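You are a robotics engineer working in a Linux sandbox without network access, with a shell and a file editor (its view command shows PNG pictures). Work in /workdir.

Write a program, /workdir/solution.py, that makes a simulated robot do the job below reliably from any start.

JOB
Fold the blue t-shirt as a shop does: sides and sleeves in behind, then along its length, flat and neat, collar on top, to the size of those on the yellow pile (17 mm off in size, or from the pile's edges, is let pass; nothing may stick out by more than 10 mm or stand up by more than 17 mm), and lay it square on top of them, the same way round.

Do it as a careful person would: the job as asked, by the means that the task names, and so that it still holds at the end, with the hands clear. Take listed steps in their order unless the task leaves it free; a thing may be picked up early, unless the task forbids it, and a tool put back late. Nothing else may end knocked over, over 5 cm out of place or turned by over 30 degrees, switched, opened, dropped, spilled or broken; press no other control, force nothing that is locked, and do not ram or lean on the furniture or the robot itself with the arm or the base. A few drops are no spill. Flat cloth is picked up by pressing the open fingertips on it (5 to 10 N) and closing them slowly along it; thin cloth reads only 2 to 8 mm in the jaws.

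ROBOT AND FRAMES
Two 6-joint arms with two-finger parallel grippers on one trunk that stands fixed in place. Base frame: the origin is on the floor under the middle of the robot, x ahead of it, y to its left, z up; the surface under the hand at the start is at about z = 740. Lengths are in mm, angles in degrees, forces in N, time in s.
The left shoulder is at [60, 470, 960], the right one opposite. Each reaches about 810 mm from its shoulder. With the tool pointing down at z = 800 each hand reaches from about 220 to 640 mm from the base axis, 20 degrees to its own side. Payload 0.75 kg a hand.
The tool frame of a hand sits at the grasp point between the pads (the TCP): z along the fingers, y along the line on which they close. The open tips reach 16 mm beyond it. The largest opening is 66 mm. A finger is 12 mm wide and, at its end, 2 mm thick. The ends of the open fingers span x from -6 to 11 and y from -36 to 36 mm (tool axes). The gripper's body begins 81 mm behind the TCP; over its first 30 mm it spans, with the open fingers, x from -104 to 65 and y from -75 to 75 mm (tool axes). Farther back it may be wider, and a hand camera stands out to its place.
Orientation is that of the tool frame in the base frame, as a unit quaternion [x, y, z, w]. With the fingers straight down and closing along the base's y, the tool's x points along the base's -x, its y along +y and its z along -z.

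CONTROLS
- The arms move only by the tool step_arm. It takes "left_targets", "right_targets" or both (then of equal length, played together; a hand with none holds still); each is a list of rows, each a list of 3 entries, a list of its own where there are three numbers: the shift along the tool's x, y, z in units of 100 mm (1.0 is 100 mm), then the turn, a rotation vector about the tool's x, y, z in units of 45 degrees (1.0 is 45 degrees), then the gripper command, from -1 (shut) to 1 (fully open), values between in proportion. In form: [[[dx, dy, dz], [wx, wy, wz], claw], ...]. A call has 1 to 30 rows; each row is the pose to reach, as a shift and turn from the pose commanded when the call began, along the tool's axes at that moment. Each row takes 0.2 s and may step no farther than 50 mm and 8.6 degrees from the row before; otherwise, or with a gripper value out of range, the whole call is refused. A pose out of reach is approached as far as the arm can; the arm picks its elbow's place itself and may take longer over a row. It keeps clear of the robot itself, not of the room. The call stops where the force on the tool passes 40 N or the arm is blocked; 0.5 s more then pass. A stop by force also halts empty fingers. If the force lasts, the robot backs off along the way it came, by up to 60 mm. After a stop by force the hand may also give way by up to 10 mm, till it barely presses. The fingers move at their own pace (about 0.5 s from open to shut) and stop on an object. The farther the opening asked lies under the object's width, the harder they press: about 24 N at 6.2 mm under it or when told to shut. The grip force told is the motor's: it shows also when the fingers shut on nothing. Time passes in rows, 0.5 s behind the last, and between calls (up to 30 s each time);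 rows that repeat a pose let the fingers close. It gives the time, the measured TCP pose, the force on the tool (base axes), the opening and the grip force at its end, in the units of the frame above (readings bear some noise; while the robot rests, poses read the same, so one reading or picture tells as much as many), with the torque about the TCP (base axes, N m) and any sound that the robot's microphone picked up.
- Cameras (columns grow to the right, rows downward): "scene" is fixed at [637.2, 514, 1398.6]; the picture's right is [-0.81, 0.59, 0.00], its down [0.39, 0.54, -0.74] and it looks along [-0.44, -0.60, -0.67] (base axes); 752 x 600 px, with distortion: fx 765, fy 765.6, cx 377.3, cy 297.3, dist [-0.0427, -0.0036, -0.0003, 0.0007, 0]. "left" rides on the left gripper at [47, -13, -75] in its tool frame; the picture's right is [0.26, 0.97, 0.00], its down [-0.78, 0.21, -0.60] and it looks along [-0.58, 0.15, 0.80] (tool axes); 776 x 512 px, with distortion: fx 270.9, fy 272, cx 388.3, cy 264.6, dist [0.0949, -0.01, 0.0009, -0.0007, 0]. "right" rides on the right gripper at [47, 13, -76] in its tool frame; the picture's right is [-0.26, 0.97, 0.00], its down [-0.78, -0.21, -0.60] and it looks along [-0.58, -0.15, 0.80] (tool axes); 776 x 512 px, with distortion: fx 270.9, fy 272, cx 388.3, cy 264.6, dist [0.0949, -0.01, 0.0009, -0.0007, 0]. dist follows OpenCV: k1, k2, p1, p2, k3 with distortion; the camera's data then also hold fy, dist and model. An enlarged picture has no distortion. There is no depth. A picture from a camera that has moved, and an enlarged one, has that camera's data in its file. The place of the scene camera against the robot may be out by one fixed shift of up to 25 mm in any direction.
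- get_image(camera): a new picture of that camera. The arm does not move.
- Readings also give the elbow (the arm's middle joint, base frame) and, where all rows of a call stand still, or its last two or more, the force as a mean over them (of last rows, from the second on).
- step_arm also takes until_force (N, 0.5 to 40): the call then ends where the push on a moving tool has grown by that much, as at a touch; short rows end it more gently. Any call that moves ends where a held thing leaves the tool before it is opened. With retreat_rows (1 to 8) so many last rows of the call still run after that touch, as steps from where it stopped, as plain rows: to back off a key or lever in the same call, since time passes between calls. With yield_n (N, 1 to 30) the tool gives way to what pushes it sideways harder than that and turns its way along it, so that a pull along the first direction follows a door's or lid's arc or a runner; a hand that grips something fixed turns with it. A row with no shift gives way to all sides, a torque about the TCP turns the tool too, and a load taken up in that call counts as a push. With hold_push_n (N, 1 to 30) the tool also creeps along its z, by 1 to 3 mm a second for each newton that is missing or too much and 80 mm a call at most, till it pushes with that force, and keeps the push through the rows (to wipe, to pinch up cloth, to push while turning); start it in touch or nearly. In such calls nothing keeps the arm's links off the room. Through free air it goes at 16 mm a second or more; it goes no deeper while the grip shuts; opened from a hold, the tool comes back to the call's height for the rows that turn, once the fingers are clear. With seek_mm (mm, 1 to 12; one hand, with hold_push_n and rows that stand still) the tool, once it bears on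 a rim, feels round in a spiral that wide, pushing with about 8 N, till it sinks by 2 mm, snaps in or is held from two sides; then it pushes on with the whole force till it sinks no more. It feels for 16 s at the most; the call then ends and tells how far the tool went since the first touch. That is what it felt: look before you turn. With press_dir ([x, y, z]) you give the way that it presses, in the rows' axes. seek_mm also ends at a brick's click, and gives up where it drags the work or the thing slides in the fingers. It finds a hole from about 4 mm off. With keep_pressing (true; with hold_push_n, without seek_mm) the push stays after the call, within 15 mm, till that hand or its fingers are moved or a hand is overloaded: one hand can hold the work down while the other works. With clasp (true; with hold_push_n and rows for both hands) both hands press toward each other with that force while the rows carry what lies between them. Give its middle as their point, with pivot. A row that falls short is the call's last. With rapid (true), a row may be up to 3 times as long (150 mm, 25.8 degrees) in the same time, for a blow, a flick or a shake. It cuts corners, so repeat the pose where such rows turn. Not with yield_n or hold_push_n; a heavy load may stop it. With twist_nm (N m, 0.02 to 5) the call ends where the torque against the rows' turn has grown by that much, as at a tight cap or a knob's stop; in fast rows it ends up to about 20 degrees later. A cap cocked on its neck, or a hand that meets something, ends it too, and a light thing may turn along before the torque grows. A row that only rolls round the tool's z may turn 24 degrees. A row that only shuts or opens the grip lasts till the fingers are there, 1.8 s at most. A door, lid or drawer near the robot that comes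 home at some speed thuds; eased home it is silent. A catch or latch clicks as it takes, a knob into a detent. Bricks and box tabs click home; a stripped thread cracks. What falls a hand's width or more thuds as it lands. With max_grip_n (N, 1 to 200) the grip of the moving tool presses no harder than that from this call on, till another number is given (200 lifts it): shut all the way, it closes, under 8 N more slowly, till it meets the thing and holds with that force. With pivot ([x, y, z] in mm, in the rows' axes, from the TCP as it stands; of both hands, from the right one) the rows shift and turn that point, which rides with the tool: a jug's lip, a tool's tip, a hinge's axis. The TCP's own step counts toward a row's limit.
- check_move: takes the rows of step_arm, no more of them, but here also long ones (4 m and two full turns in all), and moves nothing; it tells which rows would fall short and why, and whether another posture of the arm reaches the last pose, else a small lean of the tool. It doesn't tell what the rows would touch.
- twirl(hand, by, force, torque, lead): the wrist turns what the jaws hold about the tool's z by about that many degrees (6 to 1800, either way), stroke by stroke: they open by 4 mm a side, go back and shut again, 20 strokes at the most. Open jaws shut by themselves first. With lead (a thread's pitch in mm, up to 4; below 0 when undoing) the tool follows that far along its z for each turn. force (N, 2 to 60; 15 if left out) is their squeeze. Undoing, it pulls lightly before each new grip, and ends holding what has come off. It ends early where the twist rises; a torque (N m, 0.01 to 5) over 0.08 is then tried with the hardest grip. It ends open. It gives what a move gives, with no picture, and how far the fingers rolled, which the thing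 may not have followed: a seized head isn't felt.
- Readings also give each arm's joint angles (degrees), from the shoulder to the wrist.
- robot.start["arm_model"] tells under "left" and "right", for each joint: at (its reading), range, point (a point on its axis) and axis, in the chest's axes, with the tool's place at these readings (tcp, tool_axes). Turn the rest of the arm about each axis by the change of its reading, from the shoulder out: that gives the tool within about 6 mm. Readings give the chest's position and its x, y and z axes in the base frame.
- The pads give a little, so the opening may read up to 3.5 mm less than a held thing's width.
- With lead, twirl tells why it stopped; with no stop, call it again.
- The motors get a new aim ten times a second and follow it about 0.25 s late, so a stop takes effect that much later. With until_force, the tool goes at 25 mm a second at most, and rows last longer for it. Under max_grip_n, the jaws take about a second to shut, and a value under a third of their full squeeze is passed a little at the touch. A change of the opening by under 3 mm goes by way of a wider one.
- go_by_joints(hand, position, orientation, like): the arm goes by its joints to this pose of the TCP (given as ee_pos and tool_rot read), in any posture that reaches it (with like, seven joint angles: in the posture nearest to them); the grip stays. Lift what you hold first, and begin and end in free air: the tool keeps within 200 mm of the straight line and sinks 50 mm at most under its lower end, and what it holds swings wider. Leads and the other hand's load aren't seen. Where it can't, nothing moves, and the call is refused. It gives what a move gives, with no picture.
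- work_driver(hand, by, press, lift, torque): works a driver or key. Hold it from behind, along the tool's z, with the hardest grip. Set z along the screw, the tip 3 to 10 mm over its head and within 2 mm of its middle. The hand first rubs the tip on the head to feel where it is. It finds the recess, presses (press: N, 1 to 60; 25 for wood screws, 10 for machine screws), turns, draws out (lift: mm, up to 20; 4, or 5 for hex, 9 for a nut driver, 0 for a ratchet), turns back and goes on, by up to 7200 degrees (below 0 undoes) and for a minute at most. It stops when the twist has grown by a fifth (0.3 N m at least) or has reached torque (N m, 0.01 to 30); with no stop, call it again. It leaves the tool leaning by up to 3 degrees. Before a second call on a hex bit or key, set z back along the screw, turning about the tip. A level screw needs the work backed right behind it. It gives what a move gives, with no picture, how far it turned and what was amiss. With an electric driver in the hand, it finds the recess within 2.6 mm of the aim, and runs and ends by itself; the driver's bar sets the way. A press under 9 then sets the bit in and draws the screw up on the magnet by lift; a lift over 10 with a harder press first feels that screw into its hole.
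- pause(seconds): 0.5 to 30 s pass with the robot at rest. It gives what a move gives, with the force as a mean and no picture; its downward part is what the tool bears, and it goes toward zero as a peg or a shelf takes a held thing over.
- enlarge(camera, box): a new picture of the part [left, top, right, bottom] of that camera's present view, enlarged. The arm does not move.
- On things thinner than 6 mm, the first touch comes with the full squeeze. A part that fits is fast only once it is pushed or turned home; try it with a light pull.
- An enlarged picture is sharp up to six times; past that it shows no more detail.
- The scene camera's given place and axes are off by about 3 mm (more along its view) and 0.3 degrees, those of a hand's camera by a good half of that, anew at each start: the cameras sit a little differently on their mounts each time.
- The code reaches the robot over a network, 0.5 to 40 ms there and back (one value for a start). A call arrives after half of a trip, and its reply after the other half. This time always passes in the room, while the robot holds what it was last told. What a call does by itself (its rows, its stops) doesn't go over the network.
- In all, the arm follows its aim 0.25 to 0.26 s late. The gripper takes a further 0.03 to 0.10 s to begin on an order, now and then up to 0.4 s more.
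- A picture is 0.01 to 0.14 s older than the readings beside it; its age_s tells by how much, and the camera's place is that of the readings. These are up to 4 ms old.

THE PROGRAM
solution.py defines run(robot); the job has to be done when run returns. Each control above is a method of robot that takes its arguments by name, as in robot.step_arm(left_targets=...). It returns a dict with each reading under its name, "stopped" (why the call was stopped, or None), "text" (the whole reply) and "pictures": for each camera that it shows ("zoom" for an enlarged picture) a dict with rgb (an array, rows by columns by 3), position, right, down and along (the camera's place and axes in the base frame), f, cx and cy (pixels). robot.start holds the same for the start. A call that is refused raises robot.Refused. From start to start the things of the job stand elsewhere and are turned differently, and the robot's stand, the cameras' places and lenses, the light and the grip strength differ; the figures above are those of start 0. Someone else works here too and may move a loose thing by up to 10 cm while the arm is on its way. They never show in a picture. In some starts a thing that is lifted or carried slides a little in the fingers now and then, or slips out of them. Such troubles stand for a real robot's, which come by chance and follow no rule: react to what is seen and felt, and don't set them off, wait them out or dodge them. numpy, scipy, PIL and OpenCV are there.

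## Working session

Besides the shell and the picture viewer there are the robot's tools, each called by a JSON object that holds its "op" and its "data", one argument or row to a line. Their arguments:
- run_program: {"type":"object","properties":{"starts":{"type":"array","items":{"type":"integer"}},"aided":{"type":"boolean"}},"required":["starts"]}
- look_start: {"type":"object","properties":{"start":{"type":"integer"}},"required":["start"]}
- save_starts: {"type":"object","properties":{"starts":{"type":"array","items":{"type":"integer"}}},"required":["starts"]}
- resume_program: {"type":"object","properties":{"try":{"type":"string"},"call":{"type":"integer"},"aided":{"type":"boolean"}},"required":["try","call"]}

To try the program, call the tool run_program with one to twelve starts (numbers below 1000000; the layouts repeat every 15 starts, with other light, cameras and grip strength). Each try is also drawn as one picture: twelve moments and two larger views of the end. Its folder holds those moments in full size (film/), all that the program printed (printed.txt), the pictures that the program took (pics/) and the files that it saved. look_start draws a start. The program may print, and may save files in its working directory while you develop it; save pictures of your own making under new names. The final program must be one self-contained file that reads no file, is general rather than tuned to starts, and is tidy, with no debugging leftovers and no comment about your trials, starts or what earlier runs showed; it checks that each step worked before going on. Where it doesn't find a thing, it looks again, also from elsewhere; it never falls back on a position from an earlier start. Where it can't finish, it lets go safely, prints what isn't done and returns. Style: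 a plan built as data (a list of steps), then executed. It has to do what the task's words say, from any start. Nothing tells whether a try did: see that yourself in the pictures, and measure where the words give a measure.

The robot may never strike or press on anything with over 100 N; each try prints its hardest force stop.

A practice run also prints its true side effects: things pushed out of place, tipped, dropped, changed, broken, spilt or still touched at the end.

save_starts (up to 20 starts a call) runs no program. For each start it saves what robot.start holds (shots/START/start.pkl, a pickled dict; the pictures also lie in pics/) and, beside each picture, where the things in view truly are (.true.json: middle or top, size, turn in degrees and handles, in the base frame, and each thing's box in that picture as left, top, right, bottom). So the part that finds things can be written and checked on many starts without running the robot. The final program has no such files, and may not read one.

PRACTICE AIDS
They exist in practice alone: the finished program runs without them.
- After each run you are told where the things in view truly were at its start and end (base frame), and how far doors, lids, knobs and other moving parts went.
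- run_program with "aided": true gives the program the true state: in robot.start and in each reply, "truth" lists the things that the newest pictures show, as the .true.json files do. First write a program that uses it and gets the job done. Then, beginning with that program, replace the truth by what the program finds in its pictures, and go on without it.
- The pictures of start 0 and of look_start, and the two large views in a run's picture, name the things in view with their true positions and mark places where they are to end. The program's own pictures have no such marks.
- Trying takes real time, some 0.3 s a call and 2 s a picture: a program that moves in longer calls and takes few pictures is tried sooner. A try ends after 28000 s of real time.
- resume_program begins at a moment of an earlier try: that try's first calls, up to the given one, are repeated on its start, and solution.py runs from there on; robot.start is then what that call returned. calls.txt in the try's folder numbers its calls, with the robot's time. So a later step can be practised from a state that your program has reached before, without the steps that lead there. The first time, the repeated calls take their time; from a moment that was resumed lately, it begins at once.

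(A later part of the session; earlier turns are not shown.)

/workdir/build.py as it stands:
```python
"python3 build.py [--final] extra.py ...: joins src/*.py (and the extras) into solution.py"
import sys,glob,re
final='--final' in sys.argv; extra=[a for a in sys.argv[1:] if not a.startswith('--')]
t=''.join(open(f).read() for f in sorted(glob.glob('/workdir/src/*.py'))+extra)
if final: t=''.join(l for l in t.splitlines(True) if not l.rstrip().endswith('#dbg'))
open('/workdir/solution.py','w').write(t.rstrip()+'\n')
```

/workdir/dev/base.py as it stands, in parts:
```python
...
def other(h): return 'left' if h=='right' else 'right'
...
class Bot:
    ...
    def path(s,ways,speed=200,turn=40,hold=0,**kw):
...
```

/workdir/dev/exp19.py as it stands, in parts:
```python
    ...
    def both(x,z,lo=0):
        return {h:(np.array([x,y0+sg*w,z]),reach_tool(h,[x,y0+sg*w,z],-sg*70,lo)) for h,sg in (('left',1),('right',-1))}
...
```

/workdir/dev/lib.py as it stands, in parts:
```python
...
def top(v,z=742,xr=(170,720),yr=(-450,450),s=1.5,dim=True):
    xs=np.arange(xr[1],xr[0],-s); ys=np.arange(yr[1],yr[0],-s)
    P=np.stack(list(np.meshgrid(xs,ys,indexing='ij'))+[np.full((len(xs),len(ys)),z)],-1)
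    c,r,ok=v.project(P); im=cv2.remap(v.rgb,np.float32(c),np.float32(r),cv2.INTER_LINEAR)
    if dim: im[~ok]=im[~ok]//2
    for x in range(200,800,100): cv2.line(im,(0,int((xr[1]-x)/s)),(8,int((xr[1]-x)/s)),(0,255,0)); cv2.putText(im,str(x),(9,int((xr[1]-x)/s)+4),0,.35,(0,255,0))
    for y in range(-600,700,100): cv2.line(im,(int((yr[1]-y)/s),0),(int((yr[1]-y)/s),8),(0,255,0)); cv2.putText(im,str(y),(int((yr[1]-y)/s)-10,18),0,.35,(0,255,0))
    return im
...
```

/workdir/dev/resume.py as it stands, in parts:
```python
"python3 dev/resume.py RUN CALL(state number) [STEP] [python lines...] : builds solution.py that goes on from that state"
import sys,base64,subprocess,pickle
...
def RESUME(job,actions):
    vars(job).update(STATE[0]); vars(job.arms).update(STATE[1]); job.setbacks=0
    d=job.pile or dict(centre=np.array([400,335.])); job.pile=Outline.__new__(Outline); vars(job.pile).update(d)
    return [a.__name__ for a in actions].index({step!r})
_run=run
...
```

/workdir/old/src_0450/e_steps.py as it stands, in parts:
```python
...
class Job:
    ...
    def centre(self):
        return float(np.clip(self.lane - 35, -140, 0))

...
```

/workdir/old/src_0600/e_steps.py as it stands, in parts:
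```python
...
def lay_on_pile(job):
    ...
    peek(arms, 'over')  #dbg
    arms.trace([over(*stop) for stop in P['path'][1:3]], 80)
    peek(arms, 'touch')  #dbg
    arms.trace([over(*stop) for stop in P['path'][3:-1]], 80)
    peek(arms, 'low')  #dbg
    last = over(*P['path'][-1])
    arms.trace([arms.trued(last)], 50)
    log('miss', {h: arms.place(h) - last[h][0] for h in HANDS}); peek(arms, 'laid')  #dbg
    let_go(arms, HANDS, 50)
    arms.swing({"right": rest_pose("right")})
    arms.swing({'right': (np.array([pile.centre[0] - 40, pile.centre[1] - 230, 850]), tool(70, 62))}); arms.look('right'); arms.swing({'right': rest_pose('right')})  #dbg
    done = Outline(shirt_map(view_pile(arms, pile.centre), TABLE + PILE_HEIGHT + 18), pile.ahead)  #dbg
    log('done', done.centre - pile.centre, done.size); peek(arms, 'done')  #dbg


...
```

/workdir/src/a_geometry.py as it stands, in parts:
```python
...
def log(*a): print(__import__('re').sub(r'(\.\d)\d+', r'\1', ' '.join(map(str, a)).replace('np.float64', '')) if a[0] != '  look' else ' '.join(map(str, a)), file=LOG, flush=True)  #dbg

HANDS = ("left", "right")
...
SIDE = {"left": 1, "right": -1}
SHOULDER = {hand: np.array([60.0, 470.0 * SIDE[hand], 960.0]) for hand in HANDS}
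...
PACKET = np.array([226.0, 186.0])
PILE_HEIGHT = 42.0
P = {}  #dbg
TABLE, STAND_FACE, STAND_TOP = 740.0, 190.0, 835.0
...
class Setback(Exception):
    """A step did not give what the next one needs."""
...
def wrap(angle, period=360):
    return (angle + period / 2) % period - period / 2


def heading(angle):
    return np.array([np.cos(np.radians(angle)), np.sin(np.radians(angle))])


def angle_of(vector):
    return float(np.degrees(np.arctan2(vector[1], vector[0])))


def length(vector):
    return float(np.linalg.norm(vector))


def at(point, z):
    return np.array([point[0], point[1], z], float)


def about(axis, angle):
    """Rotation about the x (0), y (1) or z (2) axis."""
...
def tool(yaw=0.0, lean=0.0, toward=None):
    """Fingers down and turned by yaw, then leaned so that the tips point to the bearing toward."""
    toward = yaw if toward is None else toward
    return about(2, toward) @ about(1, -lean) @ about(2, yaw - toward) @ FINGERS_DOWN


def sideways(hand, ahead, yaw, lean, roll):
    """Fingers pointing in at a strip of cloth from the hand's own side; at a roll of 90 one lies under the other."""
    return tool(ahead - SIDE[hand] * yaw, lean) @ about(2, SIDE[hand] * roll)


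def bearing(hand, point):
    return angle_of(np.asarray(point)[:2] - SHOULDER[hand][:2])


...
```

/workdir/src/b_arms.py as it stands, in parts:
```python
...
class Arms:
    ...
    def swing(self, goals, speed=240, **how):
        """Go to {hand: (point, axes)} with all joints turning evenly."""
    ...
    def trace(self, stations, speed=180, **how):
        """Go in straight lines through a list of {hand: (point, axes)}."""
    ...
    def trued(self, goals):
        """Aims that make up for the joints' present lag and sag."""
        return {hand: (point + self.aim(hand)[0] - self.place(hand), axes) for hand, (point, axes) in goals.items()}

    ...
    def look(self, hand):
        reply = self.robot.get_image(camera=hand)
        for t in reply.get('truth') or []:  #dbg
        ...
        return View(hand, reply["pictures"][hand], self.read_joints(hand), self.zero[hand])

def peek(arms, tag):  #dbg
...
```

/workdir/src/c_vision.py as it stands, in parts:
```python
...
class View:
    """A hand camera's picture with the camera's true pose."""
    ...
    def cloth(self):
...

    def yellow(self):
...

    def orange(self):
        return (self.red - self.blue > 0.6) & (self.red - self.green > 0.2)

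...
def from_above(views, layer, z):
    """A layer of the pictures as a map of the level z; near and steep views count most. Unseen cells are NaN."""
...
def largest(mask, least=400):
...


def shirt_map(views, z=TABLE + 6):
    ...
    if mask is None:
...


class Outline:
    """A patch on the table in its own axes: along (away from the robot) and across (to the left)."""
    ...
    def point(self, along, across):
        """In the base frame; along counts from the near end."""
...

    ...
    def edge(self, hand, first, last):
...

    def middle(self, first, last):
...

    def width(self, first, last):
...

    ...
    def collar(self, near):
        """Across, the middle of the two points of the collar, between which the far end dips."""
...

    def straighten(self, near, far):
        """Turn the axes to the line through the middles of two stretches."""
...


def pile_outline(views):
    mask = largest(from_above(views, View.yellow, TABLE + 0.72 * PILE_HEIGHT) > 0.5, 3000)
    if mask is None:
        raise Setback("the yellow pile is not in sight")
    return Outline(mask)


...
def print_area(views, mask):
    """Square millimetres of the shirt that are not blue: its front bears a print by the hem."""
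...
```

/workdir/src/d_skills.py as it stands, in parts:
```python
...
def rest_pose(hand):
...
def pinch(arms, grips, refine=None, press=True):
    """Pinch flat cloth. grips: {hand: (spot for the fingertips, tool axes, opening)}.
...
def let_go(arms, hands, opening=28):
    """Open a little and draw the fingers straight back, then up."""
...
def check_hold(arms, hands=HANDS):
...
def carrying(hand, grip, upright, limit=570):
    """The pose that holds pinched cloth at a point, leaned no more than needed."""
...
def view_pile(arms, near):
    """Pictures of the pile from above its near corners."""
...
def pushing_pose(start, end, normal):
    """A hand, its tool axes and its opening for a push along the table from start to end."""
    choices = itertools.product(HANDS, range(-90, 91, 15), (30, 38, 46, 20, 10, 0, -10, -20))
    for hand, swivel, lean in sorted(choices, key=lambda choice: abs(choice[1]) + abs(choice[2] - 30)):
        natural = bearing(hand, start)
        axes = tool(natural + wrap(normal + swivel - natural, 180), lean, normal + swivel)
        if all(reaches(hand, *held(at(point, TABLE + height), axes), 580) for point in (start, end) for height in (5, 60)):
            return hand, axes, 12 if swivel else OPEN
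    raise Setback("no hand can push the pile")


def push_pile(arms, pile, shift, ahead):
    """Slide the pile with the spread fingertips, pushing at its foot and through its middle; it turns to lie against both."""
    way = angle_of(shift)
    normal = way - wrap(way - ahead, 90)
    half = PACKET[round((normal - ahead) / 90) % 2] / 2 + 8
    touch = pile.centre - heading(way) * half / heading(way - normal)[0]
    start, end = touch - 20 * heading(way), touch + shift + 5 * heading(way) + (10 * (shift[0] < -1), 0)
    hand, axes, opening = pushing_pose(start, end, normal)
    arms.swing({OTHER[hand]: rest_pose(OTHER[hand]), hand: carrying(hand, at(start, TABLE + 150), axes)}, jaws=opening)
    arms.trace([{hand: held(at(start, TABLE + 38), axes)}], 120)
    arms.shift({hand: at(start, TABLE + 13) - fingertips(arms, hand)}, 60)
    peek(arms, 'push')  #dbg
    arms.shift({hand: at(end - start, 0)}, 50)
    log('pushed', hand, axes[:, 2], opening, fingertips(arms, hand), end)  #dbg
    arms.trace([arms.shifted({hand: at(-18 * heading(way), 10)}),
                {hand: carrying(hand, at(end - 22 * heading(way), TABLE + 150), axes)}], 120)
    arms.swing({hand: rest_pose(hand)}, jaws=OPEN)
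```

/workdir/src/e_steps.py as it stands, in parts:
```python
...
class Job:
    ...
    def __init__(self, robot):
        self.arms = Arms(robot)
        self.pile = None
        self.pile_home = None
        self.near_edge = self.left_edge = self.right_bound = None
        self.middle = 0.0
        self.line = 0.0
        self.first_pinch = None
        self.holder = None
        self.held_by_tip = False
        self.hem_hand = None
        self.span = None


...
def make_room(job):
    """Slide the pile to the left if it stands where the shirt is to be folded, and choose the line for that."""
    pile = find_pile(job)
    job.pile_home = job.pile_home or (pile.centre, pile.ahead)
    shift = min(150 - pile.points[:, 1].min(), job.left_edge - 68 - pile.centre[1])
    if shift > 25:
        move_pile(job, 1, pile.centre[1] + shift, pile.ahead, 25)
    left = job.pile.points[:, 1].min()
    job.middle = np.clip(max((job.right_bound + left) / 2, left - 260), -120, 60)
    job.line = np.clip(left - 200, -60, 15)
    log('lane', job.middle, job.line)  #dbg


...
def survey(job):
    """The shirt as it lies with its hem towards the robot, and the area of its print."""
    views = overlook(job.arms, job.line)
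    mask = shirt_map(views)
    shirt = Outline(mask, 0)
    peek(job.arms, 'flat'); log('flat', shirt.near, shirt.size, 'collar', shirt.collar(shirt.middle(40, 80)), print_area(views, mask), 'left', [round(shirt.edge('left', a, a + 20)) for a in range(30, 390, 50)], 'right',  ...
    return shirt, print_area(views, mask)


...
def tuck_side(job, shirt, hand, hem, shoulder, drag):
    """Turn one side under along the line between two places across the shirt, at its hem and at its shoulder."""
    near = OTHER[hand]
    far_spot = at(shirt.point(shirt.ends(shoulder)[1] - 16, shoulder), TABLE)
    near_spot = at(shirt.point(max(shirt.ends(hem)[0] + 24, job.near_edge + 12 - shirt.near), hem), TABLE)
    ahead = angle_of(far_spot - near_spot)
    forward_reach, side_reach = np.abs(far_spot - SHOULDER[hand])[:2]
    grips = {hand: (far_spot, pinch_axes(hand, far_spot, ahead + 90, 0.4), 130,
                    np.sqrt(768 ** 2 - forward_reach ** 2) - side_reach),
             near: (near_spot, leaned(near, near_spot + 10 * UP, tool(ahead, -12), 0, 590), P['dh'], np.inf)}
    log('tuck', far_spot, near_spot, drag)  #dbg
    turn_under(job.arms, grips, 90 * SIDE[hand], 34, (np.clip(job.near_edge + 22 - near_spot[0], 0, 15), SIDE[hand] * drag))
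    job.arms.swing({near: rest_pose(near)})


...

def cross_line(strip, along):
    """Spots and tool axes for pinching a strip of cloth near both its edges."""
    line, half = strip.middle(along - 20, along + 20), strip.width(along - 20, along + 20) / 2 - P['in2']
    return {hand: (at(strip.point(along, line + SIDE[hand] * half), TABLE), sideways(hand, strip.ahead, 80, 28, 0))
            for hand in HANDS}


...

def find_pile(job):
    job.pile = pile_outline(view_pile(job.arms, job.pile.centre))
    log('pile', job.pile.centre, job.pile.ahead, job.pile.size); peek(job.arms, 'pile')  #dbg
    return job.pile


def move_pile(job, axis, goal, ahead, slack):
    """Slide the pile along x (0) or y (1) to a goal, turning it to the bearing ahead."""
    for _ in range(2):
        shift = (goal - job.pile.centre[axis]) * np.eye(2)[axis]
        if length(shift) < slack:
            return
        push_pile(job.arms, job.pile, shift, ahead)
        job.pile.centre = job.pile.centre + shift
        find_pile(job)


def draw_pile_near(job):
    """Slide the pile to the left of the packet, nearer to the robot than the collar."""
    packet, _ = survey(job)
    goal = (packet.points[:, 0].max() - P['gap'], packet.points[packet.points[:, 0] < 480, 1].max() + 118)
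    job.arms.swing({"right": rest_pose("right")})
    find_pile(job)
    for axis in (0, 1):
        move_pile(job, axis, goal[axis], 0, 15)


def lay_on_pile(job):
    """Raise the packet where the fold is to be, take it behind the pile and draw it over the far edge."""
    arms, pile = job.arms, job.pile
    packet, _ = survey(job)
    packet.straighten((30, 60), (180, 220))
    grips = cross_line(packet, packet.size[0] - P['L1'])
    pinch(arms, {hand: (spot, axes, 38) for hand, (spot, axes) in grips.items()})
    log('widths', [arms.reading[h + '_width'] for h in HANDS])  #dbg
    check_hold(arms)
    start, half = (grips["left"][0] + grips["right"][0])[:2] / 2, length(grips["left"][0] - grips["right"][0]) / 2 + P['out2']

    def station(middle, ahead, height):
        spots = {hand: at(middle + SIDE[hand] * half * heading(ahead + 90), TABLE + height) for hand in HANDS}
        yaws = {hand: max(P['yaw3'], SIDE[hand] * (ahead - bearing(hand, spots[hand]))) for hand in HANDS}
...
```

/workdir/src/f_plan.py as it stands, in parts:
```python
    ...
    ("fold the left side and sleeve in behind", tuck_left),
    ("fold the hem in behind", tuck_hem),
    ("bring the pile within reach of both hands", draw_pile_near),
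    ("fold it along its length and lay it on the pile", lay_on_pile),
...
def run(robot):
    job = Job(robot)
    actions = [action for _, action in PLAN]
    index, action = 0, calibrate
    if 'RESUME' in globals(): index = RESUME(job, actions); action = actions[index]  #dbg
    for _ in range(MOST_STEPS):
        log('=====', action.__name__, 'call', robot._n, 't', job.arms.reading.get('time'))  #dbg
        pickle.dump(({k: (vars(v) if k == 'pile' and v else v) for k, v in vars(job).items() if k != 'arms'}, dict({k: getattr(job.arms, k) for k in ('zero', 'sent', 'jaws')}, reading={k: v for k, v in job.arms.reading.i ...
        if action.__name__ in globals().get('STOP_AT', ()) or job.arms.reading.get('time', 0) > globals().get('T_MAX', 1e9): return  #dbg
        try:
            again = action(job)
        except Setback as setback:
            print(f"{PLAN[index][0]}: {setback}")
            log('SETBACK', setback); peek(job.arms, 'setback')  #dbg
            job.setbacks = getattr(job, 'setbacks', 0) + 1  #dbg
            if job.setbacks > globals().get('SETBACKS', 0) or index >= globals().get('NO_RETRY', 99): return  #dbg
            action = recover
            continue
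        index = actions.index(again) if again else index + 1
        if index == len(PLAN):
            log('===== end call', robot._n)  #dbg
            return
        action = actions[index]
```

```bash
cd /workdir; cp -r src old/src_0900; python3 - <<'F'
import re
s=open('src/e_steps.py').read()
i=s.index('def cross_line'); s=s[:i]+'''def find_pile(job):
    job.pile = pile_outline(view_pile(job.arms, job.pile.centre))
    log('pile', job.pile.centre, job.pile.ahead, job.pile.size); peek(job.arms, 'pile')  #dbg
    return job.pile


def move_pile(job, axis, goal, slack):
    """Slide the pile along x (0) or y (1) to a goal."""
    for _ in range(3):
        shift = (goal - job.pile.centre[axis]) * np.eye(2)[axis]
        if length(shift) < slack:
            return
        push_pile(job.arms, job.pile.centre, shift)
        job.pile.centre = job.pile.centre + shift
        find_pile(job)
    raise Setback("the pile does not slide to where it should")


def draw_pile_near(job):
    """Slide the pile up to the strip, so near to the robot that the right hand reaches past its far edge."""
    job.strip, _ = survey(job)
    beside = job.strip.points[job.strip.points[:, 0] < 540, 1].max() + PACKET[1] / 2 + 18
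    job.arms.swing({"right": rest_pose("right")})
    pile = find_pile(job)
    beside = beside if pile.centre[1] > beside + 15 else pile.centre[1]
    farthest = SHOULDER["right"][0] + np.sqrt(775 ** 2 - (beside - 52 - SHOULDER["right"][1]) ** 2) - PACKET[0] / 2 - 32
    move_pile(job, 0, min(pile.centre[0], farthest, 420), 12)
    move_pile(job, 1, beside, 15)


def lay_on_pile(job):
    """Raise the strip where the fold is to be, take it behind the pile and draw it over the far edge."""
    arms, pile = job.arms, job.pile
    strip, _ = survey(job)
    strip.straighten((40, 80), (300, 360))
    along = strip.size[0] - P['L1']
    line, half = strip.middle(along - 20, along + 20), strip.width(along - 20, along + 20) / 2 - 30
    pinch(arms, {hand: (at(strip.point(along, line + SIDE[hand] * half), TABLE), sideways(hand, strip.ahead, 80, lean), 64)
                 for hand, lean in (("left", 24), ("right", 32))})
    log('widths', [arms.reading[h + '_width'] for h in HANDS], half, strip.ahead)  #dbg
    check_hold(arms)

    def station(middle, ahead, height):
        spots = {hand: at(middle + SIDE[hand] * (half + 2) * heading(ahead + 90), TABLE + height) for hand in HANDS}
        yaws = {hand: max(70, SIDE[hand] * (ahead - bearing(hand, spots[hand]))) for hand in HANDS}
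        return {hand: carrying(hand, spots[hand], sideways(hand, ahead, yaws[hand], 32), 590) for hand in HANDS}

    def over(beyond, height):
        return arms.trued(station(far_edge + beyond * pile.axes[0], pile.ahead, height))

    start, far_edge = strip.point(along, line), pile.centre + PACKET[0] / 2 * pile.axes[0]
    on = max(110, far_edge[0] + 62 - start[0])
    arms.trace([station(start + part * on * strip.axes[0], strip.ahead, height)
                for part, height in ((0.2, 60), (0.6, 125), (1, P['h']))], 100)
    peek(arms, 'hung')  #dbg
    halfway = np.array([far_edge[0] + 55, (start[1] + far_edge[1]) / 2])
    arms.trace([arms.trued(station(halfway, pile.ahead, P['h'])), over(28, P['h'])], 100)
    peek(arms, 'behind')  #dbg
    arms.trace([over(-20, 170), over(-60, 155), over(-120, 122), over(-160, 95)], 100)
    arms.trace([over(-185, 72), over(P['end'], 62)], 70)
    peek(arms, 'laid'); log('widths', [arms.reading[h + '_width'] for h in HANDS])  #dbg
    check_hold(arms)
    let_go(arms, HANDS, 50)
    arms.swing({hand: rest_pose(hand) for hand in HANDS})
    arms.swing({'right': (np.array([pile.centre[0] + 10, pile.centre[1] - 255, 865]), tool(75, 60))}); arms.look('right'); arms.swing({'right': rest_pose('right')})  #dbg
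    done = Outline(shirt_map(view_pile(arms, pile.centre), TABLE + PILE_HEIGHT + 12), pile.ahead)  #dbg
    log('done', done.centre - pile.centre, done.size, 'widths', [round(done.width(a, a + 10)) for a in range(15, 190, 40)]); peek(arms, 'done')  #dbg


def put_pile_back(job):
    for axis in (0, 1):
        move_pile(job, axis, job.pile_home[axis], 20)
'''
s=s.replace('''    job.pile_home = job.pile_home or (pile.centre, pile.ahead)
    shift = min(150 - pile.points[:, 1].min(), job.left_edge - 68 - pile.centre[1])
    if shift > 25:
        move_pile(job, 1, pile.centre[1] + shift, pile.ahead, 25)
''','''    job.pile_home = job.pile_home or tuple(pile.centre)
    shift = min(150 - pile.points[:, 1].min(), job.left_edge - 68 - pile.centre[1])
    if shift > 25:
        move_pile(job, 1, pile.centre[1] + shift, 25)
''')
s=s.replace("job.line = np.clip(left - 200, -60, 15)","job.line = np.clip(min(left - 200, max(job.right_bound + 240, -25)), -60, 15)")
s=s.replace("    job.arms.swing({near: rest_pose(near)})\n","    job.arms.swing({hand: rest_pose(hand)})\n    job.arms.swing({near: rest_pose(near)})\n")
s=s.replace("peek(job.arms, 'flat'); log('flat', shirt.near, shirt.size, 'collar', shirt.collar(shirt.middle(40, 80)), print_area(views, mask), 'left', [round(shirt.edge('left', a, a + 20)) for a in range(30, 390, 50)], 'right', [round(shirt.edge('right', a, a + 20)) for a in range(30, 390, 50)])","peek(job.arms, 'flat'); S = [a for a in range(30, 390, 50) if a + 25 < shirt.size[0]]; log('flat', shirt.near, shirt.size, 'collar', shirt.collar(shirt.middle(40, 80)), print_area(views, mask), 'left', [round(shirt.edge('left', a, a + 20)) for a in S], 'right', [round(shirt.edge('right', a, a + 20)) for a in S])")
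s=s.replace('''    job.strip, _ = survey(job)
    beside = job.strip.points[job.strip.points[:, 0] < 540, 1].max() + PACKET[1] / 2 + 18
    job.arms.swing({"right": rest_pose("right")})
''','''    job.strip = strip = survey(job)[0]
    beside = strip.points[strip.points[:, 0] < 540, 1].max() + PACKET[1] / 2 + 18
    job.arms.swing({"right": rest_pose("right")})
''')
s=s.replace('''    arms, pile = job.arms, job.pile
    strip, _ = survey(job)
''','''    arms, pile, strip = job.arms, job.pile, job.strip
''')
s=s.replace("        self.pile_home = None\n","        self.pile_home = None\n        self.strip = None\n")
open('src/e_steps.py','w').write(s)

s=open('src/a_geometry.py').read()
s=s.replace('''def sideways(hand, ahead, yaw, lean, roll):
    """Fingers pointing in at a strip of cloth from the hand's own side; at a roll of 90 one lies under the other."""
    return tool(ahead - SIDE[hand] * yaw, lean) @ about(2, SIDE[hand] * roll)''','''def sideways(hand, ahead, yaw, lean):
    """Fingers pointing in at a strip of cloth from the hand's own side."""
    return tool(ahead - SIDE[hand] * yaw, lean)''')
open('src/a_geometry.py','w').write(s)

s=open('src/d_skills.py').read()
s=s.replace('''def push_pile(arms, pile, shift, ahead):
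    """Slide the pile with the spread fingertips, pushing at its foot and through its middle; it turns to lie against both."""
    way = angle_of(shift)
    normal = way - wrap(way - ahead, 90)
    half = PACKET[round((normal - ahead) / 90) % 2] / 2 + 8
    touch = pile.centre - heading(way) * half / heading(way - normal)[0]
    start, end = touch - 20 * heading(way), touch + shift + 5 * heading(way) + (10 * (shift[0] < -1), 0)
    hand, axes, opening = pushing_pose(start, end, normal)
''','''def push_pile(arms, centre, shift):
    """Slide the pile along x or y with the spread fingertips at its foot; it turns to lie square against both."""
    way = angle_of(shift)
    touch = centre - heading(way) * (PACKET / 2 + 8)
    start, end = touch - 24 * heading(way), touch + shift + 5 * heading(way) + (10 * (shift[0] < -1), 0)
    start[0] = max(start[0], STAND_FACE + 24)
    hand, axes, opening = pushing_pose(start, end, way)
''')
open('src/d_skills.py','w').write(s)

s=open('src/c_vision.py').read()
s=s.replace('''def pile_outline(views):
    mask = largest(from_above(views, View.yellow, TABLE + 0.72 * PILE_HEIGHT) > 0.5, 3000)
''','''def pile_outline(views, topped=False):
    """The yellow pile, with the blue shirt if that lies on top."""
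    layer, height = (View.pile, 1.1) if topped else (View.yellow, 0.72)
    mask = largest(from_above(views, layer, TABLE + height * PILE_HEIGHT) > 0.5, 3000)
''')
s=s.replace('''    def orange(self):''','''    def pile(self):
        return self.yellow() | self.cloth()

    def orange(self):''')
open('src/c_vision.py','w').write(s)

s=open('src/e_steps.py').read()
s=s.replace("job.pile = pile_outline(view_pile(job.arms, job.pile.centre))","job.pile = pile_outline(view_pile(job.arms, job.pile.centre), job.topped)")
s=s.replace("        self.strip = None\n","        self.strip = None\n        self.topped = False\n")
s=s.replace("    let_go(arms, HANDS, 50)\n","    let_go(arms, HANDS, 50)\n    job.topped = True\n")
open('src/e_steps.py','w').write(s)

s=open('src/f_plan.py').read()
s=s.replace('''    ("fold the hem in behind", tuck_hem),\n''','')
s=s.replace("{k: (vars(v) if k == 'pile' and v else v)","{k: (vars(v) if k in ('pile', 'strip') and v else v)")
open('src/f_plan.py','w').write(s)
s=open('dev/resume.py').read()
s=s.replace("    return [a.__name__","    if isinstance(job.strip, dict): d=job.strip; job.strip=Outline.__new__(Outline); vars(job.strip).update(d)\n    return [a.__name__")
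open('dev/resume.py','w').write(s)
F
cat > dev/p.py <<'F'
P.update(lay=[(646,385),(560,352),(420,235),(298,110),(228,16)])
P.update(dh=88, wh=152, ws=172, drag=4)
P.update(L1=226, h=180, end=-196)
F
cat dev/x3.py dev/bs.py; python3 build.py dev/p.py; python3 dev/names.py
python3 - <<'F'
import sys; sys.path.insert(0,'/workdir/dev')
from lib import *
# push feasibility
def test(c,sh):
    c=np.array(c,float); shift=np.array(sh,float); way=angle_of(shift)
    touch = c - heading(way) * (PACKET / 2 + 8)
    start, end = touch - 24 * heading(way), touch + shift + 5 * heading(way) + (10 * (shift[0] < -1), 0)
    start[0] = max(start[0], STAND_FACE + 24)
    try:
        h,a,o=pushing_pose(start,end,way); 
        for p in (start,end-22*heading(way)): carrying(h,at(p,TABLE+150),a)
        return h[0],a[:,2].round(1).tolist(),o
    except Setback as e: return str(e)
H=[(415,335),(396,341),(524,155),(398,260),(451,189),(433,138),(469,265),(399,338),(411,251),(423,314),(384,95),(426,100),(410,312),(476,224),(429,345)]
G=[-210,-210,-410,-310,-360,-460,-310,-260,-310,-260,-460,-460,-260,-360,-210]
for i,(h,g) in enumerate(zip(H,G)):
    y=max(h[1],250); left=y-100; line=np.clip(min(left-200,max(g+240,-25)),-60,15)
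    b=line+95+111; b=b if y>b+15 else y
    x=min(h[0],420,60+np.sqrt(775**2-(b-52+470)**2)-145)
    print(i,line,round(x),b,[test(c,s) if abs(sum(s))>12 else '-' for c,s in (((h[0],y),(x-h[0],0)),((x,y),(0,b-y)),((x,b),(h[0]-x,0)),((h[0],b),(0,h[1]-b)))])
F
```

```text
SETBACKS=4; T_MAX=430; NO_RETRY=9
"batch summary: python3 dev/bs.py [prefix]"
import sys,os,re,glob
p=sys.argv[1] if len(sys.argv)>1 else sorted(os.listdir('/workdir/runs'))[-1][:3]
S=dict(calibrate='cal',make_room='room',pick_up='pick',take_diagonal='diag',take_sleeves='slv',lay_by_sleeves='layS',take_hem='hem',lay_by_hem='layH',check_face='face',fold_left_sleeve='fL',fold_right_sleeve='fR',fold_sides='sides',fold_length='len',draw_pile_near='draw',lay_on_pile='lay',put_pile_back='back',recover='REC')
for r in sorted(glob.glob(f'/workdir/runs/{p}_*'),key=lambda r:int(r.split('start')[1])):
    o=[]
    for l in open(r+'/log.txt'):
        w=l.split()
        if l.startswith('====='): o.append(S.get(w[1],w[1])+(f"@{float(w[5]):.0f}" if w[1] in('check_face','end','put_pile_back','recover') and len(w)>5 else ''))
        elif l.startswith('span'): o.append(w[1].split('.')[0])
        elif l.startswith('SETBACK'): o.append('<'+' '.join(w[1:])[:60]+'>')
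    pr=open(r+'/printed.txt').read()
    print(r.split('start')[1],' '.join(o),('CRASH '+pr[-300:]) if 'Traceback' in pr else '')
undefined {'RESUME'} unused set()
0 15 354 221 [('l', [-0.2, 0.0, -1.0], 66.0), ('l', [0.0, -0.5, -0.9], 66.0), ('l', [0.0, 0.0, -1.0], 66.0), ('l', [0.0, 0.3, -0.9], 66.0)]
1 15 354 221 [('l', [-0.3, 0.0, -0.9], 66.0), ('l', [0.0, -0.5, -0.9], 66.0), ('l', [0.0, 0.0, -1.0], 66.0), ('l', [0.0, 0.3, -0.9], 66.0)]
2 -50 420 156 [('l', [0.3, -0.1, -0.9], 12), ('l', [0.0, -0.5, -0.9], 66.0), ('l', [0.2, 0.0, -1.0], 66.0), '-']
3 -40 398 166 ['-', ('l', [0.0, -0.5, -0.9], 66.0), '-', ('l', [0.0, 0.2, -1.0], 66.0)]
4 -50 420 156 [('l', [0.2, -0.0, -1.0], 66.0), ('l', [0.0, -0.5, -0.9], 66.0), ('l', [0.2, 0.0, -1.0], 66.0), ('r', [0.0, 0.7, -0.7], 66.0)]
5 -50 420 156 [('l', [0.0, 0.0, -1.0], 66.0), ('l', [0.0, -0.5, -0.9], 66.0), ('l', [0.2, 0.0, -1.0], 66.0), ('l', [0.0, -0.5, -0.9], 66.0)]
6 -35 419 171 [('l', [0.2, -0.0, -1.0], 66.0), ('l', [0.0, -0.5, -0.9], 66.0), ('l', [0.2, 0.0, -1.0], 66.0), ('l', [-0.0, -0.2, -1.0], 66.0)]
7 -20 399 186 ['-', ('l', [0.0, -0.5, -0.9], 66.0), '-', ('l', [0.0, 0.2, -1.0], 66.0)]
8 -49 411 157 ['-', ('l', [0.0, -0.5, -0.9], 66.0), '-', ('l', [0.0, 0.0, -1.0], 66.0)]
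9 -20 401 186 [('l', [-0.2, 0.0, -1.0], 66.0), ('l', [0.0, -0.5, -0.9], 66.0), ('l', [0.0, 0.0, -1.0], 66.0), ('l', [0.0, 0.2, -1.0], 66.0)]
10 -50 384 156 ['-', ('l', [0.0, -0.5, -0.9], 66.0), '-', ('l', [0.0, -0.5, -0.9], 66.0)]
11 -50 420 156 ['-', ('l', [0.0, -0.5, -0.9], 66.0), '-', ('l', [0.0, -0.5, -0.9], 66.0)]
12 -20 401 186 ['-', ('l', [0.0, -0.5, -0.9], 66.0), '-', ('l', [0.0, 0.2, -1.0], 66.0)]
13 -50 420 156 [('l', [0.2, -0.0, -1.0], 66.0), ('l', [0.0, -0.5, -0.9], 66.0), ('l', [0.2, 0.0, -1.0], 66.0), ('l', [-0.0, -0.3, -0.9], 66.0)]
14 15 354 221 [('l', [-0.2, 0.0, -1.0], 66.0), ('l', [0.0, -0.5, -0.9], 66.0), ('l', [0.0, 0.0, -1.0], 66.0), ('l', [0.0, 0.2, -1.0], 66.0)]
```

```bash
cd /workdir; python3 - <<'F'
s=open('src/e_steps.py').read()
s=s.replace("min(pile.centre[0], farthest, 420), 12)","min(pile.centre[0], farthest, 400), 12)")
s=s.replace("    for axis in (0, 1):\n        move_pile(job, axis, job.pile_home[axis], 20)","    for axis in (1, 0):\n        move_pile(job, axis, job.pile_home[axis], 20)")
open('src/e_steps.py','w').write(s)
s=open('src/d_skills.py').read()
s=s.replace("key=lambda choice: abs(choice[1]) + abs(choice[2] - 30)):","key=lambda choice: abs(choice[1]) + abs(choice[2] - 30) - 2 * min(choice[2], 0)):")
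open('src/d_skills.py','w').write(s)
F
python3 - <<'F'
import sys; sys.path.insert(0,'/workdir/dev')
from lib import *
def test(c,sh):
    c=np.array(c,float); shift=np.array(sh,float); way=angle_of(shift)
    touch = c - heading(way) * (PACKET / 2 + 8)
    start, end = touch - 24 * heading(way), touch + shift + 5 * heading(way) + (10 * (shift[0] < -1), 0)
    start[0] = max(start[0], STAND_FACE + 24)
    try:
        h,a,o=pushing_pose(start,end,way); 
        for p in (start,end-22*heading(way)): carrying(h,at(p,TABLE+150),a)
        return h[0],a[:,2].round(1).tolist(),o
    except Setback as e: return str(e)
H=[(415,335),(396,341),(524,155),(398,260),(451,189),(433,138),(469,265),(399,338),(411,251),(423,314),(384,95),(426,100),(410,312),(476,224),(429,345)]
G=[-210,-210,-410,-310,-360,-460,-310,-260,-310,-260,-460,-460,-260,-360,-210]
for i,(h,g) in enumerate(zip(H,G)):
    y=max(h[1],250); left=y-100; line=np.clip(min(left-200,max(g+240,-25)),-60,15)
    b=line+95+111; b=b if y>b+15 else y
    x=min(h[0],400,60+np.sqrt(775**2-(b-52+470)**2)-145)
    print(i,line,round(x),b,[test(c,s) if abs(sum(s))>12 else '-' for c,s in ((h,(0,y-h[1])),((h[0],y),(x-h[0],0)),((x,y),(0,b-y)),((x,b),(0,h[1]-b)),((x,h[1]),(h[0]-x,0)))])
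F
cat > dev/x3.py <<'F'
SETBACKS=4; T_MAX=520; NO_RETRY=9
F
python3 build.py dev/p.py dev/x3.py
```

```text
0 15 354 221 ['-', ('l', [-0.2, 0.0, -1.0], 66.0), ('l', [0.0, -0.5, -0.9], 66.0), ('l', [0.0, 0.5, -0.9], 66.0), ('l', [0.0, 0.0, -1.0], 66.0)]
1 15 354 221 ['-', ('l', [-0.3, 0.0, -0.9], 66.0), ('l', [0.0, -0.5, -0.9], 66.0), ('l', [0.0, 0.5, -0.9], 66.0), ('l', [0.0, 0.0, -1.0], 66.0)]
2 -50 400 156 [('l', [0.5, 0.0, -0.9], 12), ('l', [0.3, -0.1, -0.9], 12), ('l', [0.0, -0.5, -0.9], 66.0), '-', ('l', [0.0, 0.0, -1.0], 66.0)]
3 -40 398 166 ['-', '-', ('l', [0.0, -0.5, -0.9], 66.0), ('l', [0.0, 0.2, -1.0], 66.0), '-']
4 -50 400 156 [('l', [0.0, 0.0, -1.0], 66.0), ('l', [0.2, -0.0, -1.0], 66.0), ('l', [0.0, -0.5, -0.9], 66.0), ('r', [0.0, 0.5, -0.9], 66.0), ('l', [0.0, 0.0, -1.0], 66.0)]
5 -50 400 156 [('l', [-0.0, -0.2, -1.0], 66.0), ('l', [0.0, 0.0, -1.0], 66.0), ('l', [0.0, -0.5, -0.9], 66.0), ('l', [0.0, -0.5, -0.9], 66.0), ('l', [0.0, 0.0, -1.0], 66.0)]
6 -35 400 171 ['-', ('l', [0.2, -0.0, -1.0], 66.0), ('l', [0.0, -0.5, -0.9], 66.0), ('l', [0.0, 0.2, -1.0], 66.0), ('l', [0.0, 0.0, -1.0], 66.0)]
7 -20 399 186 ['-', '-', ('l', [0.0, -0.5, -0.9], 66.0), ('l', [0.0, 0.2, -1.0], 66.0), '-']
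8 -49 400 157 ['-', '-', ('l', [0.0, -0.5, -0.9], 66.0), ('l', [0.0, 0.0, -1.0], 66.0), '-']
9 -20 400 186 ['-', ('l', [-0.2, 0.0, -1.0], 66.0), ('l', [0.0, -0.5, -0.9], 66.0), ('l', [0.0, 0.2, -1.0], 66.0), ('l', [0.0, 0.0, -1.0], 66.0)]
10 -50 384 156 [('l', [-0.0, -0.2, -1.0], 66.0), '-', ('l', [0.0, -0.5, -0.9], 66.0), ('l', [0.0, -0.5, -0.9], 66.0), '-']
11 -50 400 156 [('l', [0.5, 0.0, -0.9], 12), ('l', [0.0, 0.0, -1.0], 66.0), ('l', [0.0, -0.5, -0.9], 66.0), ('l', [0.0, -0.5, -0.9], 66.0), ('l', [0.0, 0.0, -1.0], 66.0)]
12 -20 400 186 ['-', '-', ('l', [0.0, -0.5, -0.9], 66.0), ('l', [0.0, 0.2, -1.0], 66.0), '-']
13 -50 400 156 [('l', [0.0, 0.0, -1.0], 66.0), ('l', [0.2, -0.0, -1.0], 66.0), ('l', [0.0, -0.5, -0.9], 66.0), ('r', [0.0, 0.6, -0.8], 66.0), ('l', [0.0, 0.0, -1.0], 66.0)]
14 15 354 221 ['-', ('l', [-0.2, 0.0, -1.0], 66.0), ('l', [0.0, -0.5, -0.9], 66.0), ('l', [0.0, 0.5, -0.9], 66.0), ('l', [0.0, 0.0, -1.0], 66.0)]
```

{"op": "run_program", "data": {
  "starts": [30,34,38,42],
  "aided": true
}}

```text
start 30: the program crashed; ended at 73 s after 51 calls; force stops 0; side effects: boat tee is still touched; picture: runs/101_start30/film.png
truly, at the start (base frame, mm): blue t-shirt middle [482.0, 110.0, 768.0], its own corners (two of the hem, then the upper outer ends) [[515.0, 40.0, 742.0], [441.0, 100.0, 741.0], [560.0, 149.0, 741.0], [531.0, 112.0, 776.0]], the middle of its top edge [524.0, 123.0, 769.0], 22% lying open; folded yellow t-shirt middle [415.0, 335.0, 771.0], turned -86.0 degrees; folded yellow t-shirt middle [428.0, 342.0, 750.0], turned -89.0 degrees; red tape gun middle [589.0, -256.0, 769.0], turned 10.0 degrees; brown carton left bottom flap middle [305.0, -405.0, 749.0], turned to 0.0 degrees (shut 90.0, open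 0.0); brown carton left wall middle [395.0, -405.0, 749.0], turned to 2.0 degrees (shut 90.0, open 0.0); brown carton left top flap middle [485.0, -405.0, 749.0], turned to 0.0 degrees (shut 90.0, open 0.0)
truly, at the end (base frame, mm): blue t-shirt middle [441.0, 19.0, 1137.0], its own corners (two of the hem, then the upper outer ends) [[421.0, 41.0, 909.0], [378.0, -25.0, 1076.0], [419.0, -9.0, 1352.0], [500.0, 79.0, 941.0]], the middle of its top edge [456.0, -45.0, 1164.0], 12% lying open; folded yellow t-shirt middle [415.0, 335.0, 771.0], turned -86.0 degrees; folded yellow t-shirt middle [428.0, 342.0, 750.0], turned -89.0 degrees
truly, parts that move: brown carton left bottom flap turns from 90 (shut) to 0 (open) degrees: 0 at the start, 0 to 0 on the way, 0 at the end; brown carton left wall turns from 90 (shut) to 0 (open) degrees: 2 at the start, 2 to 2 on the way, 2 at the end; brown carton left top flap turns from 90 (shut) to 0 (open) degrees: 0 at the start, 0 to 0 on the way, 0 at the end; brown carton front bottom flap turns from 90 (shut) to 0 (open) degrees: 0 at the start, 0 to 0 on the way, 0 at the end; brown carton front top flap turns from 90 (shut) to 0 (open) degrees: 0 at the start, 0 to 0 on the way, 0 at the end; brown carton back wall turns from 90 (shut) to 0 (open) degrees: 178 at the start, 178 to 178 on the way, 178 at the end; brown carton back top flap turns from 90 (shut) to 0 (open) degrees: 0 at the start, 0 to 0 on the way, 0 at the end; brown carton back bottom flap turns from 90 (shut) to 0 (open) degrees: 0 at the start, 0 to 0 on the way, 0 at the end
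Traceback (most recent call last):
  File "solution.py", line 1203, in run
    again = action(job)
  File "solution.py", line 904, in take_diagonal
    span = grab_lowest(arms, job.holder, depth)
  File "solution.py", line 732, in grab_lowest
    tip = lowest(points[np.abs((points - top)[:, :2] @ heading(bearing(hand, top))) < 12])
  File "solution.py", line 616, in lowest
    bottom = np.sort(points[:, 2])[3]
             ~~~~~~~~~~~~~~~~~~~~~^^^
IndexError: index 3 is out of bounds for axis 0 with size 0

start 34: the program ran to its end; ended at 522 s after 306 calls; force stops 0; side effects: tee pile was pushed out of place; picture: runs/101_start34/film.png
truly, at the start (base frame, mm): blue t-shirt middle [434.0, -18.0, 768.0], its own corners (two of the hem, then the upper outer ends) [[471.0, -86.0, 742.0], [394.0, -29.0, 741.0], [511.0, 24.0, 741.0], [484.0, -13.0, 777.0]], the middle of its top edge [476.0, -2.0, 769.0], 22% lying open; folded yellow t-shirt middle [451.0, 189.0, 771.0], turned -83.0 degrees; folded yellow t-shirt middle [463.0, 199.0, 750.0], turned -85.0 degrees
truly, at the end (base frame, mm): blue t-shirt middle [396.0, -45.0, 744.0], its own corners (two of the hem, then the upper outer ends) [[231.0, 101.0, 758.0], [231.0, -198.0, 770.0], [503.0, -273.0, 748.0], [528.0, 136.0, 763.0]], the middle of its top edge [587.0, -40.0, 742.0], 88% lying open; light switch rocker middle [734.0, 170.0, 1193.0], turned to 7.0 degrees (shut -7.0, open 7.0); folded yellow t-shirt middle [461.0, 254.0, 771.0], turned -90.0 degrees
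truly, parts that move: brown carton left wall turns from 90 (shut) to 0 (open) degrees: 2 at the start, 2 to 2 on the way, 2 at the end; brown carton left bottom flap turns from 90 (shut) to 0 (open) degrees: 0 at the start, 0 to 0 on the way, 0 at the end; brown carton left top flap turns from 90 (shut) to 0 (open) degrees: 0 at the start, 0 to 0 on the way, 0 at the end; door lever turns from 0 (shut) to 40 (open) degrees: -0 at the start, -0 to -0 on the way, -0 at the end; brown carton front top flap turns from 90 (shut) to 0 (open) degrees: 0 at the start, 0 to 0 on the way, 0 at the end; brown carton front bottom flap turns from 90 (shut) to 0 (open) degrees: 0 at the start, 0 to 0 on the way, 0 at the end; light switch rocker turns from -7 (shut) to 7 (open) degrees: 7 at the start, 7 to 7 on the way, 7 at the end

start 38: the program ran to its end; ended at 538 s after 319 calls; force stops 0; side effects: boat tee is still touched; picture: runs/101_start38/film.png
truly, at the start (base frame, mm): blue t-shirt middle [336.0, -14.0, 768.0], its own corners (two of the hem, then the upper outer ends) [[387.0, -73.0, 742.0], [299.0, -34.0, 741.0], [402.0, 44.0, 741.0], [384.0, 1.0, 776.0]], the middle of its top edge [374.0, 10.0, 769.0], 22% lying open; folded yellow t-shirt middle [411.0, 251.0, 771.0], turned -94.0 degrees; folded yellow t-shirt middle [421.0, 250.0, 750.0], turned -96.0 degrees
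truly, at the end (base frame, mm): blue t-shirt middle [475.0, -9.0, 1083.0], its own corners (two of the hem, then the upper outer ends) [[456.0, -232.0, 1192.0], [421.0, -60.0, 988.0], [469.0, 172.0, 1180.0], [459.0, -107.0, 898.0]], the middle of its top edge [476.0, 126.0, 1019.0], 27% lying open; light switch rocker middle [683.0, 220.0, 1193.0], turned to 7.0 degrees (shut -7.0, open 7.0); folded yellow t-shirt middle [411.0, 251.0, 771.0], turned -93.0 degrees
truly, parts that move: brown carton left wall turns from 90 (shut) to 0 (open) degrees: 2 at the start, 2 to 2 on the way, 2 at the end; brown carton left top flap turns from 90 (shut) to 0 (open) degrees: 0 at the start, 0 to 0 on the way, 0 at the end; brown carton left bottom flap turns from 90 (shut) to 0 (open) degrees: 0 at the start, 0 to 0 on the way, 0 at the end; brown carton front top flap turns from 90 (shut) to 0 (open) degrees: 0 at the start, 0 to 0 on the way, 0 at the end; brown carton front bottom flap turns from 90 (shut) to 0 (open) degrees: 0 at the start, 0 to 0 on the way, 0 at the end; door lever turns from 0 (shut) to 40 (open) degrees: -0 at the start, -0 to -0 on the way, -0 at the end; light switch rocker turns from -7 (shut) to 7 (open) degrees: 7 at the start, 7 to 7 on the way, 7 at the end; brown carton back top flap turns from 90 (shut) to 0 (open) degrees: 0 at the start, 0 to 0 on the way, 0 at the end
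hold it by both hem corners: the hem does not lie spread out

start 42: the program ran to its end; ended at 525 s after 343 calls; force stops 0; side effects: boat tee is still touched; picture: runs/101_start42/film.png
truly, at the start (base frame, mm): blue t-shirt middle [380.0, 63.0, 768.0], its own corners (two of the hem, then the upper outer ends) [[443.0, 17.0, 742.0], [348.0, 35.0, 741.0], [430.0, 134.0, 741.0], [422.0, 89.0, 777.0]], the middle of its top edge [411.0, 95.0, 769.0], 22% lying open; folded yellow t-shirt middle [410.0, 312.0, 771.0], turned -83.0 degrees; folded yellow t-shirt middle [422.0, 321.0, 750.0], turned -85.0 degrees; red tape gun middle [539.0, -306.0, 769.0], turned 10.0 degrees; light switch rocker middle [734.0, 270.0, 1193.0], turned to 7.0 degrees (shut -7.0, open 7.0); brown carton left wall middle [345.0, -455.0, 749.0], turned to 2.0 degrees (shut 90.0, open 0.0); brown carton left bottom flap middle [255.0, -455.0, 749.0], turned to 0.0 degrees (shut 90.0, open 0.0); brown carton left top flap middle [435.0, -455.0, 749.0], turned to 0.0 degrees (shut 90.0, open 0.0)
truly, at the end (base frame, mm): blue t-shirt middle [366.0, -43.0, 845.0], its own corners (two of the hem, then the upper outer ends) [[350.0, -131.0, 1054.0], [408.0, -156.0, 814.0], [312.0, 180.0, 757.0], [338.0, -110.0, 783.0]], the middle of its top edge [442.0, -28.0, 742.0], 23% lying open; light switch rocker middle [734.0, 270.0, 1193.0], turned to 7.0 degrees (shut -7.0, open 7.0); folded yellow t-shirt middle [410.0, 312.0, 771.0], turned -83.0 degrees; red tape gun middle [539.0, -306.0, 769.0], turned 10.0 degrees; folded yellow t-shirt middle [422.0, 321.0, 750.0], turned -85.0 degrees
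truly, parts that move: light switch rocker turns from -7 (shut) to 7 (open) degrees: 7 at the start, 7 to 7 on the way, 7 at the end; brown carton left wall turns from 90 (shut) to 0 (open) degrees: 2 at the start, 2 to 2 on the way, 2 at the end; brown carton left bottom flap turns from 90 (shut) to 0 (open) degrees: 0 at the start, 0 to 0 on the way, 0 at the end; brown carton left top flap turns from 90 (shut) to 0 (open) degrees: 0 at the start, 0 to 0 on the way, 0 at the end; brown carton front bottom flap turns from 90 (shut) to 0 (open) degrees: 0 at the start, 0 to 0 on the way, 0 at the end; brown carton front top flap turns from 90 (shut) to 0 (open) degrees: 0 at the start, 0 to 0 on the way, 0 at the end; brown carton back top flap turns from 90 (shut) to 0 (open) degrees: 0 at the start, 0 to 0 on the way, 0 at the end; brown carton back wall turns from 90 (shut) to 0 (open) degrees: 178 at the start, 178 to 178 on the way, 178 at the end
hold it by both hem corners: the hem does not lie spread out
fold the right side and sleeve in behind: a move fell short
hold it by both hem corners: the hem does not lie spread out
```

```bash
cd /workdir; python3 dev/bs.py; grep -H "^done\|peek done\|^widths" runs/101_*/log.txt | sed 's/array//g; s/\.0//g; s/runs.101_//; s/log.txt//' | cut -c1-250
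```

```text
30 cal room pick diag 356 CRASH .py", line 732, in grab_lowest
    tip = lowest(points[np.abs((points - top)[:, :2] @ heading(bearing(hand, top))) < 12])
  File "solution.py", line 616, in lowest
    bottom = np.sort(points[:, 2])[3]
             ~~~~~~~~~~~~~~~~~~~~~^^^
IndexError: index 3 is out of bounds for axis 0 with size 0

34 cal room pick diag 282 427 slv diag 450 slv layS hem pick diag 399 449 slv diag 448 slv layS hem lay_flat tuck_right pick diag 366 423 slv diag 457 slv layS hem lay_flat tuck_right pick 
38 cal room pick diag 325 467 slv layS hem pick diag 402 452 slv diag 457 slv layS hem <the hem does not lie spread out> REC@259 room pick diag 352 440 slv diag 447 slv layS hem lay_flat tuck_right pick diag 363 439 slv diag 459 slv 
42 cal room pick diag 374 447 slv layS hem <the hem does not lie spread out> REC@126 room pick diag 314 467 slv diag 441 slv layS hem lay_flat tuck_right <a move fell short> REC@328 diag None 423 439 slv layS hem <the hem does not lie spread out> REC@432 room pick diag 263 460 slv diag 
start42/:widths [2.2, 1.8]
```

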